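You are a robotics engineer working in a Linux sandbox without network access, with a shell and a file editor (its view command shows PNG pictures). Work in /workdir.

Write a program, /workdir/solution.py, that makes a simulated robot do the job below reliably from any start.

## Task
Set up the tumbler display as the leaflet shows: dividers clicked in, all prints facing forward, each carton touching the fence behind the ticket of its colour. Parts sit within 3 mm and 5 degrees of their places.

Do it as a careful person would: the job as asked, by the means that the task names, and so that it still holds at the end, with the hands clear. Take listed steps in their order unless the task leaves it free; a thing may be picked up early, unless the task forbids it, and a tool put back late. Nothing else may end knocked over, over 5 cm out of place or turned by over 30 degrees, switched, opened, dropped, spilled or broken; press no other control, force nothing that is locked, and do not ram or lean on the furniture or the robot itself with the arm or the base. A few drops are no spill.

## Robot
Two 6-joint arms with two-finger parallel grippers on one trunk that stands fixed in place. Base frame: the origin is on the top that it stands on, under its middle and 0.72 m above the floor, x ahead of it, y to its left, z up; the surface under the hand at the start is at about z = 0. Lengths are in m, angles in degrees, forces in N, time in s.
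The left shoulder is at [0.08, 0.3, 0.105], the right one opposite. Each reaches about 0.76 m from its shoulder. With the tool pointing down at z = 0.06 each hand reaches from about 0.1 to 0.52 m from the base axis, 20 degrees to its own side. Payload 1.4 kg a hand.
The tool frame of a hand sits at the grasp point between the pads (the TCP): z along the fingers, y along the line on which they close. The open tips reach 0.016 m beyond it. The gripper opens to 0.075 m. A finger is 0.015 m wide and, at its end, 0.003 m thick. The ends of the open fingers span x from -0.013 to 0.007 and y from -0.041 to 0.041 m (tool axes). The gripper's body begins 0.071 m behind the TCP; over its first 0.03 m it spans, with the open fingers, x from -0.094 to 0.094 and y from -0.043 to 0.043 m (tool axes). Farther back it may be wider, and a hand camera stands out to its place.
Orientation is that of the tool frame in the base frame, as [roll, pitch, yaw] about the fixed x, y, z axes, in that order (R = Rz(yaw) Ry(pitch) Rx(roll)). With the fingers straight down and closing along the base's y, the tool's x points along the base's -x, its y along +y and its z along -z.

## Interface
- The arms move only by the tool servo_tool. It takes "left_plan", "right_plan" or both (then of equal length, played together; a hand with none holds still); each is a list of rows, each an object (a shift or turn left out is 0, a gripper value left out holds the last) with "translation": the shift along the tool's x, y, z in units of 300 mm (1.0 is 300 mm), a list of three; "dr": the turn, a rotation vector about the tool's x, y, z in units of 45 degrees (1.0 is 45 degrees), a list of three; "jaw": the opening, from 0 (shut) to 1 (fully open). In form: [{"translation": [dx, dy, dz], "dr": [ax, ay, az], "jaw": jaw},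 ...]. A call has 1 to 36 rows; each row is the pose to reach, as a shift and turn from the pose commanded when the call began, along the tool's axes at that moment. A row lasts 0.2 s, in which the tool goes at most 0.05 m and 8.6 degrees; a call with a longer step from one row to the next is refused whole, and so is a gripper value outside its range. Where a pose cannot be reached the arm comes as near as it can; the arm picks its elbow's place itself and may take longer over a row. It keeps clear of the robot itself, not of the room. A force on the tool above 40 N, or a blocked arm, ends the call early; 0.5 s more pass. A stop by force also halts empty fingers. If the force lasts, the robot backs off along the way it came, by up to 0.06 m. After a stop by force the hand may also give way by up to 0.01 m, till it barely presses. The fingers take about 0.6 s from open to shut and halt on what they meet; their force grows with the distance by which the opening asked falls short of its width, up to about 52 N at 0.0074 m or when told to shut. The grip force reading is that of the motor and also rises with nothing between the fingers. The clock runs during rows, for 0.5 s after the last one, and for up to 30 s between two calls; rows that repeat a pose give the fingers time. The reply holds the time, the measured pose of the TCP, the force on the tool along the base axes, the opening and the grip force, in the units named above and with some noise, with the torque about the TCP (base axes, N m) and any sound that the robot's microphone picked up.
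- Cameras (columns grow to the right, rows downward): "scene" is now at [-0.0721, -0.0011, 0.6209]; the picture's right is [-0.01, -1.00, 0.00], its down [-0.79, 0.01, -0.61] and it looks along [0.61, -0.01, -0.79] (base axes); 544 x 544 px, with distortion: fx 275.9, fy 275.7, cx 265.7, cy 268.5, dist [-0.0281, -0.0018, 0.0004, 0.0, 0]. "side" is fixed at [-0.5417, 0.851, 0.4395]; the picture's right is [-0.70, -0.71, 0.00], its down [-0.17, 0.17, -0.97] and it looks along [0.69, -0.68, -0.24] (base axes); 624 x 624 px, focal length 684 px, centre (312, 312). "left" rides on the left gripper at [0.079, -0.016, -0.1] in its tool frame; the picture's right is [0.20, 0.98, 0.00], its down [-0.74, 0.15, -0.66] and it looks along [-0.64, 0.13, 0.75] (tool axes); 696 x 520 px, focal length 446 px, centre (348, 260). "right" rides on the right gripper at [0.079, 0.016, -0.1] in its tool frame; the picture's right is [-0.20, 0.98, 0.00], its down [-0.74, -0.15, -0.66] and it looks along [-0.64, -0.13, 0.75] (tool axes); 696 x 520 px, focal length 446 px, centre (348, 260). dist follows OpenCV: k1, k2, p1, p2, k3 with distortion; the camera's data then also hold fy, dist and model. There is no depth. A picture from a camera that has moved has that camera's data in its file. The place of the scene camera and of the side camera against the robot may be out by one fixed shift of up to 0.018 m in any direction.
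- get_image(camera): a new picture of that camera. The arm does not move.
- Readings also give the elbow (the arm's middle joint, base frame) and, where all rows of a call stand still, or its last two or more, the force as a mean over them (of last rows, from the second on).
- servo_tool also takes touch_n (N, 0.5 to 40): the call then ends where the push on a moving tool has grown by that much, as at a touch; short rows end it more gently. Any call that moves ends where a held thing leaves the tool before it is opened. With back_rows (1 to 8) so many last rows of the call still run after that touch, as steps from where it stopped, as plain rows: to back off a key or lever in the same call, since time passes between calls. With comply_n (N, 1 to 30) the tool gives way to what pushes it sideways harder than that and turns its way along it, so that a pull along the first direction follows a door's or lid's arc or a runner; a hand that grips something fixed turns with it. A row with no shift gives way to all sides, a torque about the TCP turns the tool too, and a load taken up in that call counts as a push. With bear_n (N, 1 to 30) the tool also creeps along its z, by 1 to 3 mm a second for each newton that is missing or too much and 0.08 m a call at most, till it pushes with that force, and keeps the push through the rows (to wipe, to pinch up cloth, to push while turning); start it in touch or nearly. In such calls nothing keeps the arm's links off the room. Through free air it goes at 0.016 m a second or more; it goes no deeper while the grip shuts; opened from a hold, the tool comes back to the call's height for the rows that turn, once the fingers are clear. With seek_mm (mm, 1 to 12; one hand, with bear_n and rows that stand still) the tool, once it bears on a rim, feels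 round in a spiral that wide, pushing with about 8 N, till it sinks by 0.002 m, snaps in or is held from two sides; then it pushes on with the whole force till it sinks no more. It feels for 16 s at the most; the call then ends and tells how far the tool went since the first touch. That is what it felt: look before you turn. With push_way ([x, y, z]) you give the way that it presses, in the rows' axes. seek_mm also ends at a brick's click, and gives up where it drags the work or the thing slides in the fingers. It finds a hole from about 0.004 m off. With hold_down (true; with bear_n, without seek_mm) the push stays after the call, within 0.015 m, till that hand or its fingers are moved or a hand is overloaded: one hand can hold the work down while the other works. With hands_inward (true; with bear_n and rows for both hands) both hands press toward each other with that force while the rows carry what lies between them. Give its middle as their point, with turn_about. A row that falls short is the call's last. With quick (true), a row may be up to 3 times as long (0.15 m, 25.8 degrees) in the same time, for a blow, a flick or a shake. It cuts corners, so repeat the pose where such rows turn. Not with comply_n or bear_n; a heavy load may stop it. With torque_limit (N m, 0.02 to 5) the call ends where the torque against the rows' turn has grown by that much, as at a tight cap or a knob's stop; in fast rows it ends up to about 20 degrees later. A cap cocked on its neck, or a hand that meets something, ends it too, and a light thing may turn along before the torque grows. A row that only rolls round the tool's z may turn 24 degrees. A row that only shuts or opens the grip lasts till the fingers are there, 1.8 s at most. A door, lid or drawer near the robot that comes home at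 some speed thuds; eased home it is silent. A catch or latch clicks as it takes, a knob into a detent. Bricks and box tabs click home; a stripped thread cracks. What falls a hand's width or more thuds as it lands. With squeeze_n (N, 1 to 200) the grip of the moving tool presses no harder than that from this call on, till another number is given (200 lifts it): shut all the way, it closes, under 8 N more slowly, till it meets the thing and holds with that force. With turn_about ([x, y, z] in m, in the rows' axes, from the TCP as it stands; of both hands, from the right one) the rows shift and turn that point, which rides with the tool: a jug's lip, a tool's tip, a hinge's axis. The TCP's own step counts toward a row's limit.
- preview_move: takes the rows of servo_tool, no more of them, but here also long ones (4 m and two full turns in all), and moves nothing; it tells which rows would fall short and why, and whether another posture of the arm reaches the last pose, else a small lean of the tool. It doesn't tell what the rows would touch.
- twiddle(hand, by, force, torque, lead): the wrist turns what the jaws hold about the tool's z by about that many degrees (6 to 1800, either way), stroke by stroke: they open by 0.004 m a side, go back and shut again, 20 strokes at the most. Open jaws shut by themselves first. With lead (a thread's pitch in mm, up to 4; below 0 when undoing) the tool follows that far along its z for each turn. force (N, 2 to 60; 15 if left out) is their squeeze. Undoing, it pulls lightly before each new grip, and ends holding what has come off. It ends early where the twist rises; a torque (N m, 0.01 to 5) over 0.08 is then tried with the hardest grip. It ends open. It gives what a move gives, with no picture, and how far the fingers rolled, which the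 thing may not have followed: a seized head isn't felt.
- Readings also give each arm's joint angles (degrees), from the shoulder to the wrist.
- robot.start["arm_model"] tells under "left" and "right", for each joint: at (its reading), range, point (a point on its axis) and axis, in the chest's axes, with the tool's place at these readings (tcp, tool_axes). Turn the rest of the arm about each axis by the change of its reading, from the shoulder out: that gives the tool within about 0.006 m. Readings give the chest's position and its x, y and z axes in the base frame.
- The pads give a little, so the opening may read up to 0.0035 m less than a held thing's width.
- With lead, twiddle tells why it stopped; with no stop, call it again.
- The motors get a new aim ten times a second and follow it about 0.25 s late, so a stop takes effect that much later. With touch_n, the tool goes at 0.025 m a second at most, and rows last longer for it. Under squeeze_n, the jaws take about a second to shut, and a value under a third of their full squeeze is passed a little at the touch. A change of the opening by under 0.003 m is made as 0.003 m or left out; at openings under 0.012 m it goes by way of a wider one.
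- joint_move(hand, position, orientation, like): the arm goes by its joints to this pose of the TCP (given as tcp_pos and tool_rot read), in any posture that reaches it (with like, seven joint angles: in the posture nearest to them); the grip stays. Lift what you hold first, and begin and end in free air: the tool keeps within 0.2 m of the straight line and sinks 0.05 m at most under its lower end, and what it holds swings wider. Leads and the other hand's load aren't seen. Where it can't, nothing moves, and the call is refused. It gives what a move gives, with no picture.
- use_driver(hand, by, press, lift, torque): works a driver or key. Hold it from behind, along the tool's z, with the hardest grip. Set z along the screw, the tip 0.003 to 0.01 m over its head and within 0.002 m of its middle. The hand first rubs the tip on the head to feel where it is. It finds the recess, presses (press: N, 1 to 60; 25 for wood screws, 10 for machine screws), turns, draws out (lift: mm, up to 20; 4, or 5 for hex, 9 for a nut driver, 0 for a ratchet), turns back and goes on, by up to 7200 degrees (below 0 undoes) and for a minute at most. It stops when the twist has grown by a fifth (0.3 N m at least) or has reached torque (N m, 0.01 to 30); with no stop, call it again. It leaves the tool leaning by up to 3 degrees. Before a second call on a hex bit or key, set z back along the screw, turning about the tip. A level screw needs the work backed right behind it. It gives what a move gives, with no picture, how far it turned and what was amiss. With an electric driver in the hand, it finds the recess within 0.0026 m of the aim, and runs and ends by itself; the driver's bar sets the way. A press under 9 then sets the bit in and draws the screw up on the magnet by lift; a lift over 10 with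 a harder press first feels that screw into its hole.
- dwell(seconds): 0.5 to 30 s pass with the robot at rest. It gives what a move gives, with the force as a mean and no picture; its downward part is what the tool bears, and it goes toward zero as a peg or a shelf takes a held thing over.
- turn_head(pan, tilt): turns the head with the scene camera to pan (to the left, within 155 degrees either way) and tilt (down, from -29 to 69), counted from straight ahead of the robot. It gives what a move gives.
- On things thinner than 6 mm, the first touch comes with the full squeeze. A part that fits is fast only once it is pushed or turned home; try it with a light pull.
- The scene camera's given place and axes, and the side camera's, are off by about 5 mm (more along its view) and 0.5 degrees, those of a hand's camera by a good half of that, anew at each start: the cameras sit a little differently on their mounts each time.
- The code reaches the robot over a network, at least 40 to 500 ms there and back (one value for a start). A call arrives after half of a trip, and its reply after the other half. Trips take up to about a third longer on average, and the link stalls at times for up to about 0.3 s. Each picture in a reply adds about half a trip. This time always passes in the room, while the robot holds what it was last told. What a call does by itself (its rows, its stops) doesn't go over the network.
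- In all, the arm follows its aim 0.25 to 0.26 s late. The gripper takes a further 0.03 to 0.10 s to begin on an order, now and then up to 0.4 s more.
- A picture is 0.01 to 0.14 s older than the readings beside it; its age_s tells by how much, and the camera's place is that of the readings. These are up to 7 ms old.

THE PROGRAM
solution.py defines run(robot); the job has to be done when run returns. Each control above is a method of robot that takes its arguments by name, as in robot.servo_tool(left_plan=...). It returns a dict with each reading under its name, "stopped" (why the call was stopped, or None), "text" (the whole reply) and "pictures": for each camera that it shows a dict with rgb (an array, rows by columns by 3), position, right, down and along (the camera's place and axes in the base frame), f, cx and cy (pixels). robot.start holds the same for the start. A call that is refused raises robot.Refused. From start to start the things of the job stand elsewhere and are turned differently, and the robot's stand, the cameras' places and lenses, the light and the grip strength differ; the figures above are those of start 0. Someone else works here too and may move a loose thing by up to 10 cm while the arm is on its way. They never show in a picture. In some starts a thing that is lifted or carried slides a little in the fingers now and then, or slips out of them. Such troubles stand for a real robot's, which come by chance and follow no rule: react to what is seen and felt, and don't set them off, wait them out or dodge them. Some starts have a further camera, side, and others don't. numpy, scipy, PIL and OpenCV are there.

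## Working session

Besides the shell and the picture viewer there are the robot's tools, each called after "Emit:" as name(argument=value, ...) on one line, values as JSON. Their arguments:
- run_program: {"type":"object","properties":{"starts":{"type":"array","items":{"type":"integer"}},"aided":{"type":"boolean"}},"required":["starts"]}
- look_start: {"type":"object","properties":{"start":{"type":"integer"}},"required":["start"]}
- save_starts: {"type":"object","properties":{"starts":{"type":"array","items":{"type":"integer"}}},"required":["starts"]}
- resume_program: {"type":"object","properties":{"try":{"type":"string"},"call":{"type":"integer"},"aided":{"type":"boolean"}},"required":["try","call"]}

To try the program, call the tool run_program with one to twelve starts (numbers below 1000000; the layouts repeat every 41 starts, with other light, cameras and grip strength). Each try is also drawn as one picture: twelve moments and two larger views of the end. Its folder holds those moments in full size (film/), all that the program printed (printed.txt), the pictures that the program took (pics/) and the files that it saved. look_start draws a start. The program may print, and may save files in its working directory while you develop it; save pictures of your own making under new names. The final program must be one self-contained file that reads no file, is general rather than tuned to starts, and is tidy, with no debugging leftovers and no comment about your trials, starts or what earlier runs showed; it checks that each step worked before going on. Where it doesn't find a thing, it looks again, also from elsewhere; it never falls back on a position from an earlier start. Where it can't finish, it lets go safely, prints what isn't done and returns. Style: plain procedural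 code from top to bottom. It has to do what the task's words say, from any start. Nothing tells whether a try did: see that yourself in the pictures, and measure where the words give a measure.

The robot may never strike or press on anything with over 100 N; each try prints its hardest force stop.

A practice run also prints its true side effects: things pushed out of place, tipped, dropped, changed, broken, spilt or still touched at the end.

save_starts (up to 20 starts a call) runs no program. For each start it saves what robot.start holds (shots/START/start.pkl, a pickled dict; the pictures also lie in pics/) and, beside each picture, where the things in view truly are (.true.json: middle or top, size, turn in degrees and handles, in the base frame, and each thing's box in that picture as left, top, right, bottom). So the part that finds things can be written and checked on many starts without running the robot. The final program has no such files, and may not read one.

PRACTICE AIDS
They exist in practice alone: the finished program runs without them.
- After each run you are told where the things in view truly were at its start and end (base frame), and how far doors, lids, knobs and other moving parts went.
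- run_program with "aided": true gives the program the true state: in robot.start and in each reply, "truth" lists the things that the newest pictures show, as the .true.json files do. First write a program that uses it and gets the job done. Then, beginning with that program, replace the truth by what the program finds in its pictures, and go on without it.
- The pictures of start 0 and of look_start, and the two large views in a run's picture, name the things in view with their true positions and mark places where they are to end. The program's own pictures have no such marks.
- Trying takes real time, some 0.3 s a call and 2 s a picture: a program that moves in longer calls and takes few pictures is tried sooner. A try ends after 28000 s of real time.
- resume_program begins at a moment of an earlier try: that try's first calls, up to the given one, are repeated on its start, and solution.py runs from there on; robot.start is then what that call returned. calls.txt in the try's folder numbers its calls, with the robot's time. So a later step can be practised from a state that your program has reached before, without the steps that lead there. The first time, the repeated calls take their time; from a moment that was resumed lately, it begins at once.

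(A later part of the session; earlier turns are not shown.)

```bash
cd /workdir; sed -n 620,760p runs/028_start207/out.txt | grep -v '^    v[0-9]\|settle\|travel\|offset' | cut -c1-260
```

```text
  deck ease [0.48 0.48 0.48 0.48 0.48 0.25 0.25 0.17] 0.8044740011895569
PLAN divider 4 99 0.37263270262153975 right [-12.0 0.0 35.7 | 176.5 -0.0 35.1]
  gripped 0.0031 [3.2 -0.7 0.9 | 0.2 0.4 -0.0]
  ways [1.1 -0.4 10.4 -12.1] 1 -1 [2.4 3.5]
    watch left ('divider 4', 'deck') 200 [5.18 5.27 5.36]
  TRUE divider 4 in deck [96.8 1.9 82.0] believed [97.1 0.9 82.8] tilt 11 yaw 90 [0.047, 0.117]
  TRUE divider 4 in deck [97.0 5.0 62.0] believed [97.4 4.8 61.9] tilt 10 yaw 89 [0.028, 0.095]
  feel [0 0 -1] from [-4.7 3.6 16.6] to [-6.3 2.5 10.1] held 8
    trail 15.7/0.0 14.9/0.0 13.7/0.0 13.5/0.0 10.9/0.5 10.3/0.1 10.2/0.6 10.1/1.1
  feel [0 -1 0] from [-7.2 3.1 9.3] to [-13.9 1.6 2.3] held 3
    trail 1.9,10.3/0.0 0.4,7.6/0.0 1.6,2.3/-3.5
  feel [1 0 0] from [-13.9 1.6 2.3] to [-0.3 1.8 4.4] free 6
    trail -13.3,3.4/0.0 -11.1,4.2/0.5 -10.7,4.1/0.5 -4.7,6.5/1.0 -2.5,5.4/0.6 -0.3,4.4/0.6
  felt [-3.7 1.5 -7.9] top [-6.3 2.5 0.1] False
  TRUE divider 4 in deck [102.0 9.5 63.0] believed [101.6 9.1 62.8] tilt 9 yaw 90 [0.029, 0.096]
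  TRUE divider 4 in deck [99.9 7.1 59.0] believed [99.7 6.6 59.9] tilt 9 yaw 90 [0.026, 0.092]
  feel [0 0 -1] from [-5.7 4.7 16.7] to [-5.0 4.0 10.5] held 7
    trail 15.4/0.0 14.5/0.0 13.3/0.0 11.8/0.0 11.2/0.0 10.6/0.5 10.5/1.0
  feel [0 -1 0] from [-5.9 4.2 9.7] to [-14.8 -0.5 2.7] held 3
    trail 3.6,10.6/0.0 -1.2,9.6/0.5 -0.5,2.7/-3.5
  feel [1 0 0] from [-14.8 -0.5 2.7] to [-2.6 0.3 3.9] free 8
    trail -14.3,3.7/0.0 -11.7,4.3/0.5 -12.0,4.0/0.1 -8.4,5.0/0.6 -8.7,4.2/0.2 -4.5,6.0/0.7 -3.5,3.7/0.3 -2.6,3.9/0.3
  felt [-5.1 -0.1 -7.0] top [-5.0 4.0 0.5] False
  TRUE divider 4 in deck [102.2 7.3 63.0] believed [102.4 7.2 63.7] tilt 9 yaw 90 [0.03, 0.096]
  TRUE divider 4 in deck [100.9 6.7 59.0] believed [100.9 6.5 59.2] tilt 9 yaw 90 [0.026, 0.092]
  feel [0 0 -1] from [-4.7 1.9 17.7] to [-5.4 0.9 3.4] free 9
    trail 15.9/0.0 15.6/0.0 12.9/0.5 11.5/0.1 9.5/0.1 8.3/0.1 7.1/0.1 5.4/0.1 3.4/0.1
  TRUE divider 4 in deck [101.8 6.3 64.0] believed [102.4 5.3 63.8] tilt 9 yaw 89 [0.031, 0.097]
  TRUE divider 4 in deck [99.0 7.5 60.0] believed [98.8 7.1 60.7] tilt 9 yaw 90 [0.027, 0.094]
  feel [0 0 -1] from [-5.5 5.5 17.3] to [-5.7 5.0 9.9] held 9
    trail 16.5/0.0 15.7/0.0 14.0/0.0 12.9/0.0 11.7/0.0 11.5/0.0 10.1/0.5 10.0/0.5 9.9/1.0
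  feel [0 -1 0] from [-6.8 5.5 9.3] to [-15.7 -0.0 2.2] held 5
    trail 3.8,10.3/0.0 2.6,9.9/0.0 2.5,9.9/0.0 -1.5,8.7/0.5 -0.0,2.2/-3.5
  feel [1 0 0] from [-15.7 -0.0 2.2] to [-2.3 0.6 4.0] free 8
    trail -16.2,3.4/0.0 -14.2,4.7/0.5 -12.9,4.2/0.5 -11.0,4.4/0.5 -9.0,4.4/0.5 -6.7,3.4/0.5 -5.1,4.7/0.5 -2.3,4.0/0.5
  felt [-3.4 0.5 -7.9] top [-5.7 5.0 -0.1] False
RAISE 3 the divider 4 does not find its slot @ set_up persist do_step set_in insert find_slot call 728
Trouble: the divider 4 does not find its slot
  ways [0.6 -0.9 9.9 -9.8] 1 -1 [2.4 3.5]
    watch left ('divider 4', 'deck') 200 [5.46 5.47 5.56]
  TRUE divider 4 in deck [98.3 5.6 81.0] believed [99.0 5.2 81.7] tilt 9 yaw 89 [0.047, 0.115]
  TRUE divider 4 in deck [99.6 6.2 62.0] believed [99.4 5.8 62.4] tilt 9 yaw 90 [0.028, 0.095]
  feel [0 0 -1] from [-5.2 2.5 17.5] to [-4.6 3.4 10.1] held 7
    trail 16.0/0.0 14.8/0.0 13.6/0.0 11.6/0.0 10.9/0.0 10.3/0.5 10.1/1.0
  feel [0 -1 0] from [-6.1 3.2 9.5] to [-14.3 0.4 2.6] held 4
    trail 2.3,10.7/0.0 1.3,10.4/0.0 -0.5,8.2/0.0 0.4,2.6/-3.5
  feel [1 0 0] from [-14.3 0.4 2.6] to [-2.0 1.2 3.2] free 9
    trail -13.3,3.2/0.0 -13.7,3.6/0.0 -11.9,3.7/0.5 -10.5,3.8/0.5 -8.6,3.7/0.5 -6.7,4.2/0.5 -4.9,3.6/0.5 -2.9,3.9/0.5 -2.0,3.2/0.5
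  felt [-3.1 1.1 -7.5] top [-4.6 3.4 0.1] False
  TRUE divider 4 in deck [102.0 9.5 63.0] believed [101.4 9.2 63.2] tilt 9 yaw 90 [0.029, 0.096]
```

```bash
cd /workdir; sed -n 326,334p runs/028_start207/out.txt | cut -c1-260; sed -n 354,360p runs/028_start207/out.txt | cut -c1-260;  sed -n 382,388p runs/028_start207/out.txt | cut -c1-260; sed -n 452,458p runs/028_start207/out.txt | cut -c1-260
```

```text
    settle [-1.4 -1.3 -0.8] [0.22 0.14 -0.47 -0.01 -0.10 0.09]
    settle [-0.2 -0.1 0.5] [0.09 -0.05 -0.48 -0.09 -0.43 -0.18]
  feel [0 0 -1] from [5.0 -2.8 38.5] to [7.5 -3.3 30.2] held 9
    trail 39.8/0.0 35.9/0.5 36.8/0.1 32.9/0.6 33.5/0.2 30.3/0.7 30.7/0.3 30.4/0.8 30.2/1.3
  feel [0 1 0] from [7.6 -2.5 29.8] to [11.6 -0.1 25.3] held 3
    trail -2.2,30.5/0.0 2.3,27.3/0.5 -0.1,25.3/-2.3
  feel [-1 0 0] from [11.6 -0.1 25.3] to [-1.6 0.9 23.2] free 11
    trail 13.0,24.0/0.0 10.9,25.4/0.5 9.4,24.1/0.5 8.0,23.7/0.5 5.7,24.8/0.5 4.1,23.9/0.5 3.0,24.0/0.5 2.1,24.2/0.5 1.4,23.8/0.5 -0.3,24.1/0.5 -1.6,23.2/0.5
  felt [1.2 -0.1 -9.3] top [7.5 -3.3 -0.8] False
  feel [0 0 -1] from [5.1 -4.6 38.1] to [4.9 -2.5 29.9] held 7
    trail 38.0/0.0 34.0/0.5 32.1/0.1 30.7/0.1 30.5/0.1 30.3/0.6 29.9/1.1
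  feel [0 1 0] from [5.5 -2.8 29.6] to [11.7 0.9 24.6] held 3
    trail -2.2,30.4/0.0 2.7,28.0/0.5 0.9,24.6/-2.3
  feel [-1 0 0] from [11.7 0.9 24.6] to [-1.2 1.7 23.4] free 6
    trail 12.8,23.5/0.0 11.1,24.3/0.5 10.2,23.0/0.5 9.8,23.1/0.5 2.6,25.0/1.0 -1.2,23.4/0.6
  felt [2.8 1.5 -11.2] top [4.9 -2.5 -1.1] False
  feel [0 0 -1] from [5.5 -3.8 39.2] to [4.5 -2.4 29.9] held 11
    trail 37.1/0.0 36.3/0.0 35.5/0.0 34.7/0.0 33.9/0.0 33.0/0.0 31.3/0.0 31.1/0.0 30.2/0.5 30.3/0.5 29.9/1.0
  feel [0 1 0] from [5.3 -2.8 29.6] to [12.4 0.5 23.5] held 4
    trail -1.5,30.2/0.0 -1.4,30.4/0.0 2.2,28.4/0.5 0.5,23.5/-2.3
  feel [-1 0 0] from [12.4 0.5 23.5] to [-2.1 1.7 24.0] free 7
    trail 13.2,22.0/0.0 11.2,23.4/0.5 9.1,21.8/0.5 7.5,21.8/0.5 6.5,21.5/0.5 6.1,21.6/0.5 -2.1,24.0/1.0
  felt [2.1 1.0 -11.4] top [4.5 -2.4 -1.1] False
  feel [0 0 -1] from [4.6 -1.8 38.1] to [5.7 -2.7 30.5] held 7
    trail 38.4/0.0 33.9/0.5 33.1/0.1 33.1/0.1 30.8/0.6 30.9/0.6 30.5/1.1
  feel [0 1 0] from [6.8 -3.8 30.1] to [10.1 1.1 25.6] held 6
    trail -2.8,31.0/0.0 -2.5,30.7/0.0 -1.2,30.7/0.5 -1.4,30.5/0.5 4.5,28.7/1.0 1.1,25.6/-2.3
  feel [-1 0 0] from [10.1 1.1 25.6] to [-1.5 1.4 23.2] held 10
    trail 10.5,24.3/0.0 7.6,25.3/0.5 8.1,23.1/0.1 5.0,24.1/0.6 4.5,24.1/0.2 -0.8,24.5/0.7 -0.3,22.2/0.3 -0.6,23.0/0.8 -1.5,23.5/1.3 -1.5,23.2/1.3
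  felt [2.5 -0.3 -10.6] top [5.7 -2.7 -0.5] True
```

```bash
cd /workdir; cat > dev/fs.py <<'E'
import sys,re
for d in sys.argv[1:]:
    print('==',d); cur='';line=''
    for n,l in enumerate(open(f'/workdir/runs/{d}/out.txt')):
        if l.startswith('PLAN'): cur=' '.join(l.split()[1:3])
        m=re.match(r'  feel \[(.*?)\] from \[(.*?)\] to \[(.*?)\] (\w+) (\d+)',l)
        if m and 'carton' not in cur:
            if m[1]=='0 0 -1':
                if line: print(line)
                line=f'{n} {cur}: '
            line+=f'({m[3]}){m[4][0]}{m[5]} '
        if l.startswith('  felt'): line+=l.split()[-1]
    print(line)
E
python3 dev/fs.py 028_start205 028_start208 028_start212
```

```text
== 028_start205
105 header 0: (-4.2 3.2 22.9)f7 
124 header 0: (-6.3 3.4 30.2)h6 (0.3 3.4 20.3)h2 (1.2 2.3 24.3)h4 True
175 divider 3: (-1.9 3.0 9.7)h6 (-0.9 0.8 3.4)h3 (-0.4 -0.2 2.0)h5 True
226 divider 4: (-2.5 3.2 9.9)h8 (-1.4 3.0 4.4)h3 (-1.1 1.8 2.7)h5 True
276 divider 2: (-2.3 2.4 3.1)f11 
294 divider 2: (-1.4 4.4 10.3)h8 (-0.4 -0.3 4.4)h4 (-0.2 0.7 3.7)h5 True
363 divider 1: (-2.9 1.1 3.2)f12 
378 divider 1: (-0.9 3.2 10.0)h7 (-0.6 0.6 5.1)h3 (-0.4 1.3 3.4)h5 True
430 fence 0: (-5.4 4.0 11.7)h8 (-5.4 0.3 7.0)h5 (4.0 0.7 4.2)h10 True
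== 028_start208
302 header 0: (5.0 -2.1 30.2)h6 (12.6 0.6 23.2)h4 (0.1 1.3 21.8)f12 False
327 header 0: (4.6 -4.8 30.2)h10 (12.8 1.0 22.0)h6 (-2.9 2.4 25.1)f8 False
352 header 0: (4.4 -3.2 30.0)h7 (10.5 1.4 23.3)h5 (6.7 1.9 20.3)h7 True
406 divider 3: (-9.2 2.6 4.8)f9 
425 divider 3: (-6.7 4.6 29.8)h3 (-16.2 -16.8 15.4)f6 
446 divider 3: (-7.3 0.6 3.1)f10 
464 divider 3: (-6.2 6.2 9.4)h7 (-10.1 0.7 1.6)h7 (2.6 -0.4 3.2)f7 False
506 divider 3: (-5.1 2.7 3.9)f6 
524 divider 3: (-4.8 4.4 9.2)h7 (-8.7 -0.8 1.7)h5 (3.6 -0.5 2.8)f9 False
544 divider 3: (-5.1 1.4 2.2)f7 
559 divider 3: (-3.9 5.5 10.4)h5 (-9.9 0.7 2.2)h5 (2.1 -0.5 3.8)f7 False
601 divider 3: (-6.4 2.6 3.2)f8 
620 divider 3: (-4.1 5.2 10.0)h6 (-9.0 0.9 1.5)h5 (3.2 -0.3 2.5)f9 False
642 divider 3: (-5.8 -0.4 1.7)f11 
661 divider 3: (-3.8 5.5 9.5)h8 (-9.7 0.3 1.3)h6 (3.1 -1.0 2.7)f8 False
701 divider 3: (5.5 2.5 9.9)h6 (2.4 0.8 5.1)h3 (-0.5 -0.3 3.4)h7 True
747 divider 4: (-4.2 2.2 3.6)f5 
766 divider 4: (-6.1 2.9 10.0)h7 (-9.8 -0.1 1.1)h4 (2.3 -1.0 3.4)f6 False
790 divider 4: (-5.4 -0.1 4.5)f7 
808 divider 4: (-5.4 6.8 10.0)h6 (-8.1 -0.2 1.2)h5 (3.9 -0.5 2.7)h9 True
862 divider 2: (4.5 1.8 1.9)f10 
878 divider 2: (2.4 4.1 9.0)h7 (2.7 -0.5 1.4)h3 (0.3 1.8 1.7)h6 True
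930 divider 3: (2.9 2.3 2.1)f11 
946 divider 3: (3.0 5.1 8.8)h7 (1.9 0.6 2.3)h4 (0.1 3.0 1.7)h6 True
1041 divider 1: (-7.6 2.4 9.9)h9 (-14.6 0.5 2.8)h3 (-1.5 0.6 4.1)f8 False
1064 divider 1: (-5.9 4.3 9.8)h7 (-14.0 -0.2 2.2)h4 (-1.1 -0.2 3.9)f6 False
1084 divider 1: (-5.2 2.6 10.2)h8 (-14.4 1.1 2.6)h4 (-0.9 0.7 4.6)f7 False
1104 divider 1: (-6.0 6.1 9.9)h8 (-13.8 0.2 2.3)h6 (-0.7 -0.4 3.8)f9 False
1143 divider 1: (-5.9 3.0 9.9)h7 (-15.3 0.3 2.6)h4 (-2.4 -0.1 4.4)f7 False
1165 divider 1: (-5.1 4.7 10.0)h9 (-12.6 -0.2 2.3)h6 (-0.6 -0.3 3.4)f6 False
1185 divider 1: (-4.7 2.0 10.2)h7 (-13.8 -0.1 2.6)h4 (-0.7 -0.0 3.4)f7 False
1206 divider 1: (-4.8 5.9 10.1)h6 (-12.2 0.0 2.4)h6 (-0.2 -0.7 2.7)h11 True
1258 fence 0: (4.9 -1.5 3.2)f8 
1276 fence 0: (5.6 -4.5 9.9)h9 (4.9 -0.6 2.1)h5 (2.5 -1.6 2.8)h6 True
1725 ticket 2: (-5.0 3.4 10.7)h9 (-2.1 0.9 5.5)h6 (1.8 0.1 6.1)h7 True
1796 ticket 3: (5.5 1.8 10.6)h7 (7.8 0.3 6.1)h3 (-1.6 0.8 6.7)h9 True
1913 ticket 1: (5.6 1.7 10.5)h9 (8.4 1.4 5.9)h3 (-2.1 1.5 6.5)h12 True
== 028_start212
110 header 0: (-6.4 3.7 22.8)f9 
133 header 0: (-5.3 4.7 29.8)h8 (-1.5 4.0 23.1)h4 (1.4 0.9 23.8)h5 True
184 divider 3: (-2.0 1.7 9.3)h8 (1.7 -0.5 1.3)h4 (2.6 -1.1 1.0)h5 True
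236 divider 4: (-1.1 2.5 9.7)h9 (1.5 -0.5 2.7)h3 (2.1 -1.5 2.9)h5 True
284 divider 1: (-2.5 2.9 9.9)h7 (1.1 1.6 2.8)h6 (1.5 0.8 2.1)h5 True
337 divider 2: (-1.2 3.0 10.0)h7 (1.1 -0.1 5.1)h2 (1.0 -0.1 2.8)h5 True
414 fence 0: (5.9 3.7 11.3)h8 (7.6 -1.2 6.0)h6 (-2.1 -1.5 4.2)h11 True
748 ticket 2: (-3.7 3.0 11.9)h5 (-1.3 0.5 7.3)h3 (3.0 -0.4 8.0)h8 True
838 ticket 3: (-5.5 3.1 12.0)h5 (-2.5 -1.1 7.3)h5 (5.0 -1.4 8.3)h10 True
911 ticket 1: (6.3 3.6 12.5)h5 (5.2 0.8 8.0)h6 (-1.4 1.5 7.7)h9 True
```

```bash
cd /workdir; grep -n '^PLAN\|^RAISE\|^DONE\|^PUT\|^TURN\|^NUDGE\|^REVIEW\|MOVED\|^DRAG\|^END' runs/028_start208/out.txt | cut -c1-170; sed -n 408,430p runs/028_start208/out.txt | cut -c1-200
```

```text
152:RAISE 1 the ticket rack is nowhere to be seen @ run run set_up persist get_to_know survey call 44
192:DRAG right deck [0.0 72.0 38.0 | -180.0 0.0 0.0] 11 of 11 [306.1 -155.4 -0.1 | -0.0 0.0 -84.6] [266.1 -135.4 0.0 | 0.0 0.0 165.4]
217:DRAG right deck [0.0 72.0 38.0 | -180.0 0.0 0.0] 6 of 6 [271.9 -129.3 -0.1 | -0.0 -0.0 -135.6] [266.1 -135.4 0.0 | 0.0 0.0 165.4]
234:DRAG right deck [0.0 72.0 38.0 | -180.0 0.0 0.0] 4 of 4 [269.2 -133.9 -0.1 | -0.0 -0.0 -154.1] [266.1 -135.4 0.0 | 0.0 0.0 165.4]
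273:PLAN header 0 0.41042204067553967 right [0.0 0.0 160.0 | -166.3 0.0 68.9]
370:DONE header [0.3 0.4 0.1 | -0.5 0.0 -0.1]
377:PLAN divider 3 -99 0.8477439135428666 left [0.0 0.0 34.3 | 0.0 142.5 0.0]
472:RAISE 2 the divider 3 does not find its slot @ set_up persist do_step set_in insert find_slot call 382
567:RAISE 3 the divider 3 does not find its slot @ set_up persist do_step set_in insert find_slot call 479
669:RAISE 4 the divider 3 does not find its slot @ set_up persist do_step set_in insert find_slot call 593
683:PUT BACK divider 3
719:PLAN divider 4 -99 0.8552349788293168 left [0.0 0.0 34.3 | 0.0 142.5 0.0]
826:DONE divider 4 [-0.3 -0.0 -0.3 | -1.0 0.2 -0.0]
833:PLAN divider 2 -33 0.9081632653061225 left [0.0 0.0 35.0 | 0.0 150.0 0.0]
895:DONE divider 2 [-0.0 0.2 0.7 | 0.8 -0.3 -0.0]
902:PLAN divider 3 33 0.9081632653061225 left [0.0 0.0 35.0 | 0.0 150.0 0.0]
963:DONE divider 3 [0.1 0.2 2.0 | 1.2 -1.1 0.1]
972:DRAG right header [-75.0 0.0 160.0 | -178.5 0.0 23.5] 5 of 17 [257.8 -133.7 -0.1 | 0.0 0.0 164.5] [277.8 -113.7 0.0 | 0.0 0.0 -5.5]
987:DRAG left header [0.0 0.0 160.0 | -161.4 0.0 79.6] 9 of 16 [258.7 -169.9 -0.1 | 0.0 0.0 143.1] [277.8 -113.7 0.0 | 0.0 0.0 -5.5]
995:RAISE 5 the header is not where it was @ persist do_step arrange drag_deck close_on lose call 912
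1014:PLAN divider 1 99 0.4797561051307767 right [-12.0 0.0 36.4 | 178.5 -0.0 23.5]
1112:RAISE 6 the divider 1 does not find its slot @ set_up persist do_step set_in insert find_slot call 1055
1224:DONE divider 1 [-0.2 -0.5 -1.6 | 3.2 -0.3 -0.0]
1231:PLAN fence 0 0.7418093639318794 left [-66.0 0.0 33.2 | 0.0 172.5 0.0]
1293:DONE fence [0.7 0.1 -0.9 | 1.5 0.0 0.0]
1306:PLAN yellow carton -66 0.7057890137699278 right [0.0 0.0 104.0 | -173.9 0.0 46.6]
1357:  MOVED ('front fence', 0) [-0.1 -51.4 0.0] -> [-0.3 -52.8 5.0] v 390
1362:DONE yellow carton [1.3 -0.3 -0.2 | -0.1 0.3 0.1]
1371:PLAN pink carton 0 0.2599461409836338 right [0.0 0.0 105.4 | -178.5 0.0 23.5]
1425:DONE pink carton [0.7 -0.6 -0.1 | -0.5 0.2 0.2]
1430:TURN blue carton right [329.6 -394.2 0.0 | 0.0 0.0 133.2]
1442:TURN blue carton right [366.3 -379.6 0.0 | 0.0 0.0 134.3]
1454:TURN blue carton right [286.1 -393.7 0.0 | 0.0 0.0 61.9]
1466:TURN blue carton right [263.3 -382.0 0.0 | 0.0 0.0 87.4]
1478:TURN blue carton right [321.6 -406.5 0.0 | 0.0 0.0 75.9]
1490:PLAN blue carton 66 -inf left [0.0 0.0 101.8 | 0.0 120.0 0.0]
1491:RAISE 7 no hand can bring the blue carton to its place @ run run set_up persist do_step fetch call 1470
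1501:TURN blue carton right [316.8 -417.7 0.0 | 0.0 0.0 79.4]
1513:TURN blue carton right [305.8 -400.7 0.0 | 0.0 0.0 59.2]
1525:TURN blue carton right [380.4 -418.6 0.0 | 0.0 0.0 66.6]
1537:TURN blue carton right [390.5 -65.9 0.0 | 0.0 0.0 88.4]
1549:PLAN blue carton 66 0.8155328803260726 left [0.0 0.0 104.0 | -173.9 0.0 46.6]
1602:DONE blue carton [1.9 -0.2 -0.2 | -0.4 0.2 -0.1]
1629:REVIEW carton []
1643:NUDGE fence left [4.0 -18.4 42.5 | -146.0 -5.4 18.3] 1.0
1673:  MOVED ('front fence', 0) [-0.3 -52.8 5.0] -> [-0.9 -52.0 0.0] v 504
1691:REVIEW fence []
1692:REVIEW ticket []
1698:PLAN ticket 2 -66 0.542071510156052 right [0.0 0.0 36.2 | -0.0 -172.5 -0.0]
1761:DONE ticket 2 [-0.0 0.0 0.2 | -2.4 0.0 -0.0]
1769:PLAN ticket 3 0 0.501015084057734 right [0.0 0.0 35.4 | -0.0 -165.0 -0.0]
1834:DONE ticket 3 [-0.3 -0.0 0.3 | -1.1 0.0 -0.0]
1841:DRAG right header [-75.0 0.0 160.0 | -176.5 0.0 35.1] 4 of 4 [258.8 -170.4 -0.0 | 0.0 -0.0 143.7] [278.8 -150.4 0.0 | -0.0 -0.0 -176.3]
1852:  MOVED ('yellow price ticket', -2) [-65.4 -74.3 2.0] -> [-66.6 -73.7 5.0] v 548
1853:  MOVED ('pink price ticket', 0) [-0.4 -74.2 2.0] -> [-0.8 -74.3 5.0] v 548
1860:  MOVED ('little tumbler carton', -2) [-64.5 -22.3 0.0] -> [-64.7 -20.1 0.0] v 552
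1861:  MOVED ('yellow price ticket', -2) [-66.6 -73.7 5.0] -> [-66.7 -75.2 0.0] v 552
1862:  MOVED ('lane divider', -3) [-98.8 7.0 0.0] -> [-99.2 9.3 0.0] v 552
1866:  MOVED ('yellow price ticket', -2) [-66.7 -75.2 0.0] -> [-66.3 -74.0 4.0] v 554
1888:PLAN ticket 1 66 0.5747913408397575 right [0.0 0.0 35.4 | -0.0 -165.0 -0.0]
1947:NUDGE ticket 1 left [0.0 -5.1 46.5 | -158.0 0.0 0.0] 0.878003841638565
1967:  MOVED ('blue price ticket', 2) [65.1 -75.1 3.0] -> [65.1 -75.1 0.0] v 585
1987:DONE ticket 1 [0.2 0.0 0.2 | -0.6 -0.0 0.0]
2023:REVIEW carton ['yellow carton']
2027:PLAN yellow carton -66 0.9483418367346939 right [0.0 0.0 104.7 | -176.5 0.0 35.1]
2039:  MOVED ('little tumbler carton', 0) [1.1 -23.0 0.0] -> [3.5 -22.8 2.0] v 596
2046:  MOVED ('little tumbler carton', 0) [3.5 -22.8 2.0] -> [0.5 -22.4 0.0] v 600
2078:  MOVED ('front fence', 0) [-0.9 -52.0 0.0] -> [-1.2 -52.5 5.0] v 612
2088:DONE yellow carton [1.0 -0.0 -0.1 | -0.3 -0.2 -0.2]
2124:REVIEW carton []
2141:NUDGE fence left [106.7 -18.6 42.7 | -143.1 -10.8 36.5] 1.0
2178:  MOVED ('front fence', 0) [-1.2 -52.5 5.0] -> [-1.1 -51.5 0.0] v 625
2199:REVIEW fence []
2226:NUDGE ticket 2 left [0.0 -5.1 46.5 | -158.0 0.0 0.0] 0.8529018421967823
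2254:  MOVED ('yellow price ticket', -2) [-66.3 -74.0 4.0] -> [-67.3 -73.4 1.0] v 634
2289:NUDGE ticket 3 left [0.0 -5.1 46.5 | -158.0 0.0 0.0] 0.8479064762592315
2308:  MOVED ('pink price ticket', 0) [-0.8 -74.3 5.0] -> [-0.7 -74.8 0.0] v 642
2328:REVIEW ticket []
2331:END display deck [0.0 0.0 19.0] tilt 0 yaw 0
2332:END front fence [-1.1 -51.5 25.0] tilt 0 yaw 180
2333:END header board [0.7 74.8 102.0] tilt 2 yaw 0
2334:END little tumbler carton [-65.3 -22.1 81.0] tilt 0 yaw 0
2335:END yellow price ticket [-67.3 -73.4 26.0] tilt 2 yaw 0
2336:END little tumbler carton [1.5 -22.5 81.0] tilt 0 yaw 0
2337:END pink price ticket [-0.7 -74.8 26.0] tilt 0 yaw 0
2338:END little tumbler carton [67.3 -22.8 81.0] tilt 0 yaw 0
2339:END blue price ticket [65.1 -75.1 26.0] tilt 0 yaw 0
2340:END lane divider [-98.9 8.6 36.0] tilt 0 yaw 89
2341:END lane divider [32.7 8.0 36.0] tilt 0 yaw 90
2342:END lane divider [-33.1 8.3 36.0] tilt 0 yaw 90
2343:END lane divider [98.4 7.7 36.0] tilt 0 yaw 89
    trail 23.9/0.0 23.5/0.5 18.7/1.0 16.6/0.6 16.5/0.6 13.1/1.1 11.9/0.7 11.8/0.7 4.8/1.2
    v124 right deck ok 0.90/365 z=0.6 [-0.0 0.1 0.2 | 0.1 -0.0 -0.0]
    v125 left  deck ok 0.88/132 z=1.3 [-1.3 -1.3 -0.0 | -0.1 0.1 0.2]
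    v125 left  divider 3 ok 0.92/58 z=0.2 [0.0 0.0 -0.1 | 0.0 0.0 0.0]
    v126 right divider 3 ok 0.90/59 z=1.0 [0.6 0.1 0.1 | 0.1 -0.2 -0.1]
  offset [-6.9 2.0 27.9 | 7.2 6.4 0.3] sd [0.4 0.2 0.5 | 0.2 0.5 0.2] [array([-1.2,  1.5, -1.2])]
  TRUE divider 3 in deck [-96.7 3.5 68.0] believed [-97.0 4.5 67.9] tilt 10 yaw 90 [0.033, 0.102]
    v127 right deck ok 0.90/366 z=0.4 [0.0 0.1 0.1 | 0.0 -0.0 -0.0]
    v128 left  deck ok 0.87/130 z=0.6 [-0.6 -0.2 -0.1 | 0.0 -0.0 0.1]
    v128 left  divider 3 ok 0.94/58 z=0.2 [-0.2 -0.0 0.0 | -0.0 0.2 0.0]
    v129 right divider 3 ok 0.90/48 z=0.5 [0.2 0.0 0.1 | 0.1 -0.1 -0.0]
  offset [-2.5 4.5 26.5 | 7.7 5.5 0.2] sd [0.4 0.2 0.5 | 0.2 0.5 0.2] [array([-2.7,  2.8, -1.4])]
  TRUE divider 3 in deck [-98.8 7.0 65.0] believed [-99.4 8.4 65.9] tilt 9 yaw 90 [0.032, 0.099]
    settle [0.9 -2.6 6.1] [0.08 -0.56 0.80 -0.67 0.19 -0.13]
    settle [0.5 -3.4 3.7] [0.12 -0.59 0.80 -0.80 0.14 -0.14]
    settle [3.2 -2.6 6.8] [0.22 -0.80 0.80 -0.80 0.14 -0.18]
    settle [0.9 -1.5 3.6] [0.15 -0.57 0.80 -0.61 0.19 -0.01]
    settle [2.4 -3.6 6.4] [0.17 -0.75 0.80 -0.80 0.20 -0.17]
  feel [0 0 -1] from [-2.1 7.7 23.3] to [-6.7 4.6 29.8] held 3
    trail 27.5/0.0 30.0/0.5 29.8/1.0
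  feel [0 -1 0] from [-15.2 -2.1 12.8] to [-16.2 -16.8 15.4] free 6
    trail -4.6,25.2/0.0 -5.8,26.5/0.0 -7.4,26.6/0.0 -9.4,26.6/0.0 -12.8,25.7/0.0 -16.8,15.4/-3.5
    v130 right deck ok 0.89/355 z=0.3 [-0.1 0.1 0.1 | 0.0 0.0 -0.0]
```

```bash
cd /workdir; grep -n '^PLAN\|^RAISE\|^DONE\|^PUT\|^TURN\|^NUDGE\|^REVIEW\|MOVED\|^DRAG' runs/028_start205/out.txt | cut -c1-150 | sed -n 12,40p; awk 'NR>455 && NR<600' runs/028_start205/out.txt | grep -v '^    v[0-9]\|travel\|watch' | cut -c1-220
```

```text
403:PLAN fence 0 0.8837127211925595 left [49.5 0.0 34.0 | 0.0 180.0 0.0]
447:DONE fence [-1.3 -0.3 0.8 | 3.8 0.2 0.1]
456:TURN yellow carton right [173.1 113.5 0.0 | -0.0 -0.0 -176.9]
469:PLAN yellow carton -66 0.923943324875824 left [0.0 0.0 104.7 | -114.9 114.9 22.9]
524:RAISE 1 the yellow carton does not sit right @ set_up persist do_step set_in shelve release call 476
536:PLAN yellow carton -66 0.9483418367346939 left [0.0 0.0 104.7 | -114.9 114.9 22.9]
591:RAISE 2 the yellow carton does not sit right @ set_up persist do_step set_in shelve release call 531
603:PLAN yellow carton -66 0.9483418367346939 left [0.0 0.0 104.7 | -114.9 114.9 22.9]
657:RAISE 3 the yellow carton does not sit right @ set_up persist do_step set_in shelve release call 588
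669:PLAN yellow carton -66 0.9483418367346939 left [0.0 0.0 104.7 | -114.9 114.9 22.9]
724:RAISE 4 the yellow carton does not sit right @ set_up persist do_step set_in shelve release call 640
736:PLAN yellow carton -66 0.9483418367346939 left [0.0 0.0 104.7 | -114.9 114.9 22.9]
790:RAISE 5 the yellow carton does not sit right @ set_up persist do_step set_in shelve release call 691
802:PLAN yellow carton -66 0.9483418367346939 left [0.0 0.0 104.7 | -114.9 114.9 22.9]
857:RAISE 6 the yellow carton does not sit right @ set_up persist do_step set_in shelve release call 745
869:PLAN yellow carton -66 0.9483418367346939 left [0.0 0.0 104.7 | -114.9 114.9 22.9]
923:RAISE 7 the yellow carton does not sit right @ set_up persist do_step set_in shelve release call 798
935:PLAN yellow carton -66 0.9483418367346939 left [0.0 0.0 104.7 | -114.9 114.9 22.9]
991:RAISE 8 the yellow carton does not sit right @ set_up persist do_step set_in shelve release call 856
993:RAISE 9 the yellow carton does not sit right @ _run_code <module> run run set_up persist call 856
TURN yellow carton right [173.1 113.5 0.0 | -0.0 -0.0 -176.9]
  gripped 0.0553 [2.6 0.7 2.1 | -0.1 0.4 0.0]
  set [2.9 -3.4 2.1 | -0.7 -0.1 -0.0] [0.6 0.9 1.5]
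PLAN yellow carton -66 0.923943324875824 left [0.0 0.0 104.7 | -114.9 114.9 22.9]
  gripped 0.0553 [2.6 0.3 1.8 | -0.5 0.5 -0.2]
  offset [6.0 10.0 76.7 | 4.1 10.5 1.0] sd [0.5 0.5 0.7 | 0.3 0.3 0.3] [array([ 0. ,  1.5, -1.1])]
  TRUE yellow carton in deck [-49.0 -16.9 155.0] believed [-48.5 -16.8 156.0] tilt 11 yaw 1 [0.087, 0.223]
  offset [-4.4 6.9 62.3 | 0.3 9.1 0.0] sd [0.4 0.4 0.5 | 0.2 0.2 0.3] [array([-0.1,  0.1,  0. ])]
  TRUE yellow carton in deck [-59.8 -16.3 141.0] believed [-60.5 -16.0 142.0] tilt 9 yaw 0 [0.075, 0.207]
    settle [2.0 1.7 -3.1] [0.00 0.00 0.00 0.00 0.00 0.00]
    settle [-0.4 2.0 -0.0] [0.08 0.14 -0.76 0.64 0.51 0.01]
    settle [0.2 -0.1 0.1] [0.15 0.20 -0.80 0.52 0.78 0.06]
  offset [0.4 7.0 39.1 | 0.4 0.4 0.3] sd [0.4 0.3 0.5 | 0.2 0.2 0.3] [array([-0.7, -0.2, -2. ])]
  TRUE yellow carton in deck [-66.2 -16.4 118.0] believed [-65.2 -16.0 119.6] tilt 0 yaw 0 [0.055, 0.181]
  offset [-0.7 7.3 9.2 | -3.1 -0.2 -0.3] sd [0.3 0.3 0.4 | 0.2 0.2 0.3] [array([ 2.2, -2.4, -0.2])]
  TRUE yellow carton in deck [-68.2 -12.4 88.0] believed [-67.0 -11.8 89.6] tilt 3 yaw 0 [0.024, 0.152]
    settle [-0.5 -0.5 1.1] [0.15 0.20 -0.80 0.52 0.78 0.06]
    settle [1.0 0.5 0.1] [0.18 0.11 -0.50 0.26 0.77 0.23]
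    settle [0.3 -1.0 0.4] [0.06 -0.04 -0.28 0.12 0.69 -0.01]
    settle [-0.8 0.5 0.4] [0.09 0.15 -0.48 0.37 0.70 0.16]
    settle [-0.2 1.0 0.2] [0.10 0.33 -0.65 0.39 0.67 0.11]
  feel [0 0 -1] from [-0.4 7.1 7.2] to [-0.0 8.4 2.4] held 5
    trail 5.0/0.0 4.6/0.0 2.5/0.5 2.6/0.5 2.4/1.0
  feel [0 -1 0] from [-0.0 8.4 2.4] to [-0.5 -9.8 3.5] free 12
    trail 5.5,3.1/0.0 4.9,2.8/0.0 1.2,2.5/0.5 0.4,2.8/0.1 -0.5,3.0/0.1 -0.8,2.9/0.1 -1.3,2.9/0.6 -3.9,3.0/1.1 -3.8,2.7/0.7 -7.1,2.8/1.2 -7.2,3.0/0.8 -9.8,3.5/1.3
  pushed [-0.5 -9.3 4.2 | 0.2 -0.1 0.2]
  TRUE yellow carton in deck [-68.2 -12.4 88.0] believed [-66.5 -31.9 84.7] tilt 3 yaw 0 [0.024, 0.152]
  seat yellow carton [-0.7 4.7 0.5 | -0.0 -0.3 -0.4]
  TRUE yellow carton in deck [-68.0 -18.8 81.0] believed [-67.1 -17.8 81.0] tilt 0 yaw 0 [0.018, 0.143]
RAISE 1 the yellow carton does not sit right @ set_up persist do_step set_in shelve release call 476
Trouble: the yellow carton does not sit right
  deck ease [1.00 1.00 1.00 0.76 0.65 0.65] 1.0
PLAN yellow carton -66 0.9483418367346939 left [0.0 0.0 104.7 | -114.9 114.9 22.9]
  gripped 0.0554 [0.9 -0.0 2.6 | -0.2 0.3 -0.3]
  offset [11.0 5.7 76.9 | -0.1 8.4 0.7] sd [0.5 0.5 0.7 | 0.2 0.2 0.3] [array([ 1.1, -1. , -0.8])]
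  TRUE yellow carton in deck [-44.2 -15.5 156.0] believed [-45.9 -16.7 156.7] tilt 9 yaw 0 [0.09, 0.222]
  offset [-2.3 8.6 59.3 | 0.4 8.5 0.0] sd [0.4 0.4 0.5 | 0.2 0.2 0.3] [array([ 3.4, -5. ,  1.7])]
  TRUE yellow carton in deck [-57.4 -13.1 139.0] believed [-59.1 -14.3 139.2] tilt 9 yaw 0 [0.072, 0.205]
    settle [0.8 -1.3 0.4] [0.00 0.00 0.00 0.00 0.00 0.00]
    settle [0.6 -0.4 0.6] [-0.17 -0.18 0.32 -0.07 -0.29 0.04]
  offset [-0.9 9.2 33.5 | 0.5 0.5 0.3] sd [0.4 0.4 0.5 | 0.2 0.2 0.3] [array([ 0.6, -1.8,  2.2])]
  TRUE yellow carton in deck [-65.2 -13.5 114.0] believed [-66.4 -13.8 114.0] tilt 1 yaw 0 [0.051, 0.177]
  offset [-0.9 6.4 5.1 | -3.3 -0.1 0.3] sd [0.3 0.4 0.4 | 0.2 0.2 0.3] [array([ 1.3, -2. ,  0. ])]
  TRUE yellow carton in deck [-66.8 -12.2 86.0] believed [-67.1 -12.5 85.5] tilt 4 yaw 0 [0.021, 0.15]
    settle [-0.8 0.1 -3.1] [-0.17 -0.18 0.32 -0.07 -0.29 0.04]
    settle [0.7 1.1 -1.1] [-0.14 -0.62 0.43 -0.15 -0.31 0.06]
    settle [-1.3 0.4 -0.4] [-0.31 -0.55 0.17 0.06 -0.38 -0.01]
    settle [0.8 -0.4 0.8] [-0.26 -0.51 0.06 0.01 -0.37 0.05]
    settle [0.9 -0.9 0.7] [-0.33 -0.53 0.20 -0.02 -0.43 0.01]
  feel [0 0 -1] from [-0.2 9.2 7.7] to [-0.1 7.8 0.7] held 6
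    trail 5.4/0.0 2.8/0.0 1.0/0.0 1.0/0.0 1.0/0.5 0.7/1.0
  feel [0 -1 0] from [-0.1 7.8 0.7] to [-0.0 -10.4 2.0] free 11
    trail 6.6,2.0/0.0 5.3,2.2/0.0 4.4,2.6/0.0 4.5,2.4/0.0 -0.7,1.0/0.5 -0.6,1.3/0.1 -3.2,1.2/0.6 -2.5,2.1/0.2 -4.5,2.0/0.7 -4.5,2.3/0.7 -10.4,2.0/1.2
  pushed [0.8 -9.9 2.4 | 0.3 0.0 0.0]
  TRUE yellow carton in deck [-66.8 -12.2 86.0] believed [-65.2 -32.7 82.9] tilt 4 yaw 0 [0.021, 0.15]
  seat yellow carton [0.2 4.1 -0.2 | 0.2 -0.1 -0.7]
  TRUE yellow carton in deck [-66.6 -18.6 81.0] believed [-65.9 -18.6 80.3] tilt 0 yaw -1 [0.018, 0.143]
RAISE 2 the yellow carton does not sit right @ set_up persist do_step set_in shelve release call 531
Trouble: the yellow carton does not sit right
```

```bash
cd /workdir; sed -n 505,524p runs/028_start205/out.txt | cut -c1-200; grep -h 'pushed\|^PLAN.*carton\|seat.*carton' runs/028_start2{08,12}/out.txt runs/027*/out.txt | cut -c1-120 | head -70
```

```text
  TRUE yellow carton in deck [-68.2 -12.4 88.0] believed [-67.0 -11.8 89.6] tilt 3 yaw 0 [0.024, 0.152]
    settle [-0.5 -0.5 1.1] [0.15 0.20 -0.80 0.52 0.78 0.06]
    settle [1.0 0.5 0.1] [0.18 0.11 -0.50 0.26 0.77 0.23]
    settle [0.3 -1.0 0.4] [0.06 -0.04 -0.28 0.12 0.69 -0.01]
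    settle [-0.8 0.5 0.4] [0.09 0.15 -0.48 0.37 0.70 0.16]
    settle [-0.2 1.0 0.2] [0.10 0.33 -0.65 0.39 0.67 0.11]
  feel [0 0 -1] from [-0.4 7.1 7.2] to [-0.0 8.4 2.4] held 5
    trail 5.0/0.0 4.6/0.0 2.5/0.5 2.6/0.5 2.4/1.0
  feel [0 -1 0] from [-0.0 8.4 2.4] to [-0.5 -9.8 3.5] free 12
    trail 5.5,3.1/0.0 4.9,2.8/0.0 1.2,2.5/0.5 0.4,2.8/0.1 -0.5,3.0/0.1 -0.8,2.9/0.1 -1.3,2.9/0.6 -3.9,3.0/1.1 -3.8,2.7/0.7 -7.1,2.8/1.2 -7.2,3.0/0.8 -9.8,3.5/1.3
  pushed [-0.5 -9.3 4.2 | 0.2 -0.1 0.2]
  TRUE yellow carton in deck [-68.2 -12.4 88.0] believed [-66.5 -31.9 84.7] tilt 3 yaw 0 [0.024, 0.152]
    travel right 0 gap [63 65 109 106 52] [51.9] [-25 -30 72 48 0 0]
    watch left ('yellow carton', 'deck') 200 [3.10 3.13 3.17]
    travel left 1 gap [27 125 114 64 46] [27.5] [-3 -26 160 1 60 -90]
    v148 left  deck ok 0.72/301 z=0.9 [-1.1 2.3 1.2 | 0.3 0.2 -0.1]
    v148 left  yellow carton ok 0.94/165 z=1.6 [-0.6 4.4 0.9 | -0.1 -0.3 -0.4]
  seat yellow carton [-0.7 4.7 0.5 | -0.0 -0.3 -0.4]
  TRUE yellow carton in deck [-68.0 -18.8 81.0] believed [-67.1 -17.8 81.0] tilt 0 yaw 0 [0.018, 0.143]
RAISE 1 the yellow carton does not sit right @ set_up persist do_step set_in shelve release call 476
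PLAN yellow carton -66 0.7057890137699278 right [0.0 0.0 104.0 | -173.9 0.0 46.6]
  pushed [0.4 -1.1 0.7 | 0.1 0.0 0.1]
  seat yellow carton [1.3 -0.3 -0.2 | -0.1 0.3 0.1]
PLAN pink carton 0 0.2599461409836338 right [0.0 0.0 105.4 | -178.5 0.0 23.5]
  pushed [0.5 -1.7 0.1 | 0.1 0.1 0.1]
  seat pink carton [0.7 -0.6 -0.1 | -0.5 0.2 0.2]
PLAN blue carton 66 -inf left [0.0 0.0 101.8 | 0.0 120.0 0.0]
PLAN blue carton 66 0.8155328803260726 left [0.0 0.0 104.0 | -173.9 0.0 46.6]
  pushed [0.5 -2.2 -1.2 | 0.1 0.1 0.1]
  seat blue carton [1.9 -0.2 -0.2 | -0.4 0.2 -0.1]
  seat yellow carton [0.8 0.5 -0.2 | -0.1 0.1 -0.1]
  seat pink carton [1.0 0.2 -0.3 | -0.2 -0.2 0.1]
  seat blue carton [2.0 -0.1 -0.1 | -0.4 0.0 -0.3]
  seat yellow carton [1.4 2.8 -0.0 | 0.2 0.1 -1.2]
  seat pink carton [0.4 0.7 -0.0 | 0.1 0.3 -1.1]
  seat blue carton [1.4 0.8 -0.3 | 0.3 0.2 0.1]
PLAN yellow carton -66 0.9483418367346939 right [0.0 0.0 104.7 | -176.5 0.0 35.1]
  pushed [-0.2 -4.0 0.8 | 0.4 0.1 -0.1]
  seat yellow carton [1.0 -0.0 -0.1 | -0.3 -0.2 -0.2]
  seat yellow carton [0.5 -0.4 -0.1 | -0.3 -0.1 0.2]
  seat pink carton [0.8 0.2 0.2 | 0.0 0.4 0.1]
  seat blue carton [0.7 0.0 0.4 | -0.2 0.1 -0.1]
PLAN yellow carton -66 0.9081632653061225 right [0.0 0.0 104.0 | -173.9 0.0 46.6]
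  pushed [-0.3 -3.1 0.4 | 0.4 -0.1 0.1]
  seat yellow carton [-1.1 -0.8 0.8 | -0.5 -0.2 -0.6]
PLAN pink carton 0 0.8475399610724663 right [0.0 0.0 104.0 | -173.9 0.0 46.6]
  pushed [-0.6 -2.8 0.9 | 0.3 0.0 0.0]
  seat pink carton [-0.5 -0.5 0.4 | 0.1 0.0 0.1]
PLAN blue carton 66 0.6458246764007239 right [0.0 0.0 106.2 | -179.6 0.0 11.8]
  pushed [0.1 -0.8 -0.6 | 0.1 -0.0 0.1]
  seat blue carton [-1.0 0.3 0.4 | 0.2 0.2 -0.3]
  seat yellow carton [-1.4 -0.3 -0.2 | -0.1 -0.0 -0.1]
  seat pink carton [0.1 -0.2 -0.2 | -0.0 -0.3 -0.2]
  seat blue carton [-0.2 -0.5 -0.2 | -0.2 -0.1 -0.3]
  seat yellow carton [-1.0 0.7 -0.3 | -0.0 0.0 0.1]
  seat pink carton [1.4 4.1 0.2 | -0.1 -0.1 5.0]
  seat blue carton [-1.8 10.2 -0.3 | -0.2 -0.0 -1.3]
PLAN pink carton 0 0.9081632653061225 right [0.0 0.0 104.0 | -173.9 0.0 46.6]
PLAN pink carton 0 0.9081632653061225 right [0.0 0.0 104.0 | -173.9 0.0 46.6]
  pushed [-0.3 -1.8 1.1 | 0.4 0.1 -0.1]
  seat pink carton [-1.3 0.0 -0.1 | 0.1 -0.0 0.1]
PLAN blue carton 66 0.6800459307412283 right [0.0 0.0 106.2 | -179.6 0.0 11.8]
  pushed [0.1 -2.8 -0.1 | 0.3 0.2 0.2]
  seat blue carton [-2.6 -1.1 -0.4 | -0.4 0.9 0.2]
  seat yellow carton [-1.2 0.5 -0.4 | -0.2 -0.1 -0.2]
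  seat pink carton [-0.9 -0.6 -0.1 | -0.2 -0.1 -0.3]
  seat blue carton [-0.8 0.3 0.0 | 0.1 0.1 -0.2]
PLAN yellow carton -66 0.8732099484835495 right [0.0 0.0 104.0 | -110.4 110.4 29.6]
  pushed [-1.0 -10.5 3.2 | 0.5 0.1 -0.1]
  seat yellow carton [-0.6 1.9 0.4 | 0.1 -0.1 0.6]
PLAN pink carton 0 0.6662743227484222 right [0.0 0.0 104.0 | 0.0 150.0 0.0]
  pushed [-0.9 -3.1 -0.7 | 0.5 0.1 -0.3]
  seat pink carton [-1.9 -0.6 0.0 | -0.2 0.1 -0.3]
PLAN blue carton 66 0.7617033235874393 right [0.0 0.0 104.0 | 0.0 150.0 0.0]
  pushed [-0.5 -6.0 -2.4 | 0.3 0.2 -0.0]
  seat blue carton [-1.5 0.2 -0.7 | 0.1 -0.2 0.4]
PLAN yellow carton -66 0.7805098818318158 right [0.0 0.0 104.0 | 0.0 150.0 0.0]
  pushed [-1.3 -2.7 -0.0 | 0.5 -0.1 0.1]
  seat yellow carton [-2.8 -0.5 -0.5 | 0.2 0.0 0.1]
PLAN pink carton 0 0.7885095963958846 right [0.0 0.0 104.0 | 0.0 150.0 0.0]
  pushed [-0.9 -4.0 0.3 | 0.3 0.1 0.2]
  seat pink carton [-2.4 -0.4 -0.6 | 0.1 0.1 0.1]
PLAN blue carton 66 0.7766657289515718 right [0.0 0.0 104.0 | 0.0 150.0 0.0]
  pushed [1.1 -5.3 -1.5 | 0.4 -0.2 0.2]
  seat blue carton [-2.0 0.5 -1.0 | 0.0 0.0 0.4]
```

```bash
cd /workdir; grep -n '^PLAN\|^RAISE\|^DONE\|^PUT\|^TURN\|^NUDGE\|^REVIEW\|MOVED\|^DRAG\|^END.*\(tick\|fence\|head\)\|  lean' runs/028_start212/out.txt | cut -c1-150 | sed -n '22,200p'
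```

```text
575:TURN blue carton right [361.1 -350.3 0.0 | -0.0 -0.0 -95.2]
587:PLAN blue carton 66 0.6458246764007239 right [0.0 0.0 106.2 | -179.6 0.0 11.8]
642:DONE blue carton [-1.0 0.3 0.4 | 0.2 0.2 -0.3]
669:REVIEW carton []
681:  lean [3.6]
683:NUDGE fence left [0.0 -17.7 41.4 | -147.0 0.0 0.0] 1.0
700:  MOVED ('front fence', 0) [0.2 -53.3 5.0] -> [-0.3 -52.0 0.0] v 199
703:  lean [0.0]
716:  lean [-0.4]
718:REVIEW fence []
719:REVIEW ticket []
723:PLAN ticket 2 -66 0.7191465354975278 right [0.0 0.0 34.0 | -173.9 0.0 46.6]
764:  lean [4.2]
773:  lean [4.5]
782:  lean [4.0]
791:  lean [3.1]
795:  MOVED ('yellow price ticket', -2) [-67.0 -75.9 6.0] -> [-67.1 -73.6 5.0] v 218
805:  lean [-0.4]
807:DONE ticket 2 [-0.3 0.0 0.0 | -0.4 -0.0 -0.0]
811:PLAN ticket 3 0 0.44135461362414297 right [-6.0 0.0 34.7 | -176.5 0.0 35.1]
854:  lean [0.4]
877:  lean [1.1]
879:DONE ticket 3 [-0.8 -0.0 0.6 | 1.1 -0.0 -0.0]
883:PLAN ticket 1 66 0.5607539772089538 right [0.0 0.0 35.4 | -178.5 0.0 23.5]
927:  lean [4.8]
936:  lean [2.3]
941:  MOVED ('little tumbler carton', 0) [-0.8 -22.5 0.0] -> [0.2 -17.5 0.0] v 250
942:  MOVED ('little tumbler carton', 2) [65.1 -23.3 0.0] -> [64.4 -12.1 0.0] v 250
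964:  lean [-3.9]
966:NUDGE ticket 1 left [0.0 -5.1 46.5 | -158.0 0.0 0.0] 0.90661208430926
986:  lean [-3.3]
990:  MOVED ('blue price ticket', 2) [64.3 -76.2 5.0] -> [64.7 -75.3 2.0] v 256
993:  lean [-1.4]
1008:  lean [-3.0]
1010:DONE ticket 1 [-0.1 0.1 0.3 | -3.0 0.0 0.0]
1046:REVIEW carton ['pink carton', 'blue carton']
1050:PLAN pink carton 0 0.9081632653061225 right [0.0 0.0 104.0 | -173.9 0.0 46.6]
1055:  MOVED ('little tumbler carton', 0) [0.2 -17.5 0.0] -> [0.1 -22.8 3.0] v 265
1058:RAISE 2 the pink carton is not where it was @ persist do_step fetch take close_on lose call 862
1062:  MOVED ('little tumbler carton', 0) [0.1 -22.8 3.0] -> [2.7 -21.8 0.0] v 266
1077:PLAN pink carton 0 0.9081632653061225 right [0.0 0.0 104.0 | -173.9 0.0 46.6]
1089:  MOVED ('little tumbler carton', 2) [64.4 -12.1 0.0] -> [67.9 -11.5 3.0] v 272
1096:  MOVED ('little tumbler carton', 2) [67.9 -11.5 3.0] -> [65.7 -11.6 0.0] v 276
1130:  MOVED ('front fence', 0) [-0.3 -52.0 0.0] -> [0.2 -53.3 5.0] v 288
1131:  MOVED ('little tumbler carton', 0) [2.7 -21.8 0.0] -> [-0.8 -22.5 0.0] v 288
1141:DONE pink carton [-1.3 0.0 -0.1 | 0.1 -0.0 0.1]
1145:PLAN blue carton 66 0.6800459307412283 right [0.0 0.0 106.2 | -179.6 0.0 11.8]
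1198:  MOVED ('little tumbler carton', 2) [65.7 -11.6 0.0] -> [65.1 -23.3 0.0] v 305
1208:DONE blue carton [-2.6 -1.1 -0.4 | -0.4 0.9 0.2]
1244:REVIEW carton []
1259:  lean [3.5]
1261:NUDGE fence left [-103.0 -18.4 42.5 | -146.0 5.4 -18.3] 1.0
1277:  lean [4.2]
1282:  lean [3.9]
1286:  MOVED ('front fence', 0) [0.2 -53.3 5.0] -> [-0.3 -52.0 0.0] v 316
1289:  lean [0.0]
1305:  lean [-0.3]
1307:REVIEW fence []
1321:  lean [-3.6]
1323:NUDGE ticket 1 left [0.0 -5.1 46.5 | 0.0 176.7 34.3] 0.8918420533339182
1342:  lean [-0.5]
1357:  lean [-0.7]
1372:  lean [-4.0]
1374:NUDGE ticket 2 left [0.0 -5.1 46.5 | -158.0 0.0 0.0] 0.9629019657770792
1387:  MOVED ('yellow price ticket', -2) [-67.1 -73.6 5.0] -> [-67.5 -74.6 1.0] v 330
1390:  lean [-0.9]
1394:  MOVED ('yellow price ticket', -2) [-67.5 -74.6 1.0] -> [-67.1 -73.6 5.0] v 331
1406:  lean [-1.3]
1421:  lean [0.0]
1423:REVIEW ticket []
1427:END front fence [-0.3 -52.0 25.0] tilt 0 yaw 0
1428:END header board [-0.1 73.9 102.0] tilt 2 yaw 0
1430:END yellow price ticket [-67.1 -73.6 26.0] tilt 5 yaw 0
1432:END pink price ticket [-1.2 -74.5 26.0] tilt 0 yaw 0
1434:END blue price ticket [64.7 -75.3 26.0] tilt 0 yaw 0
```

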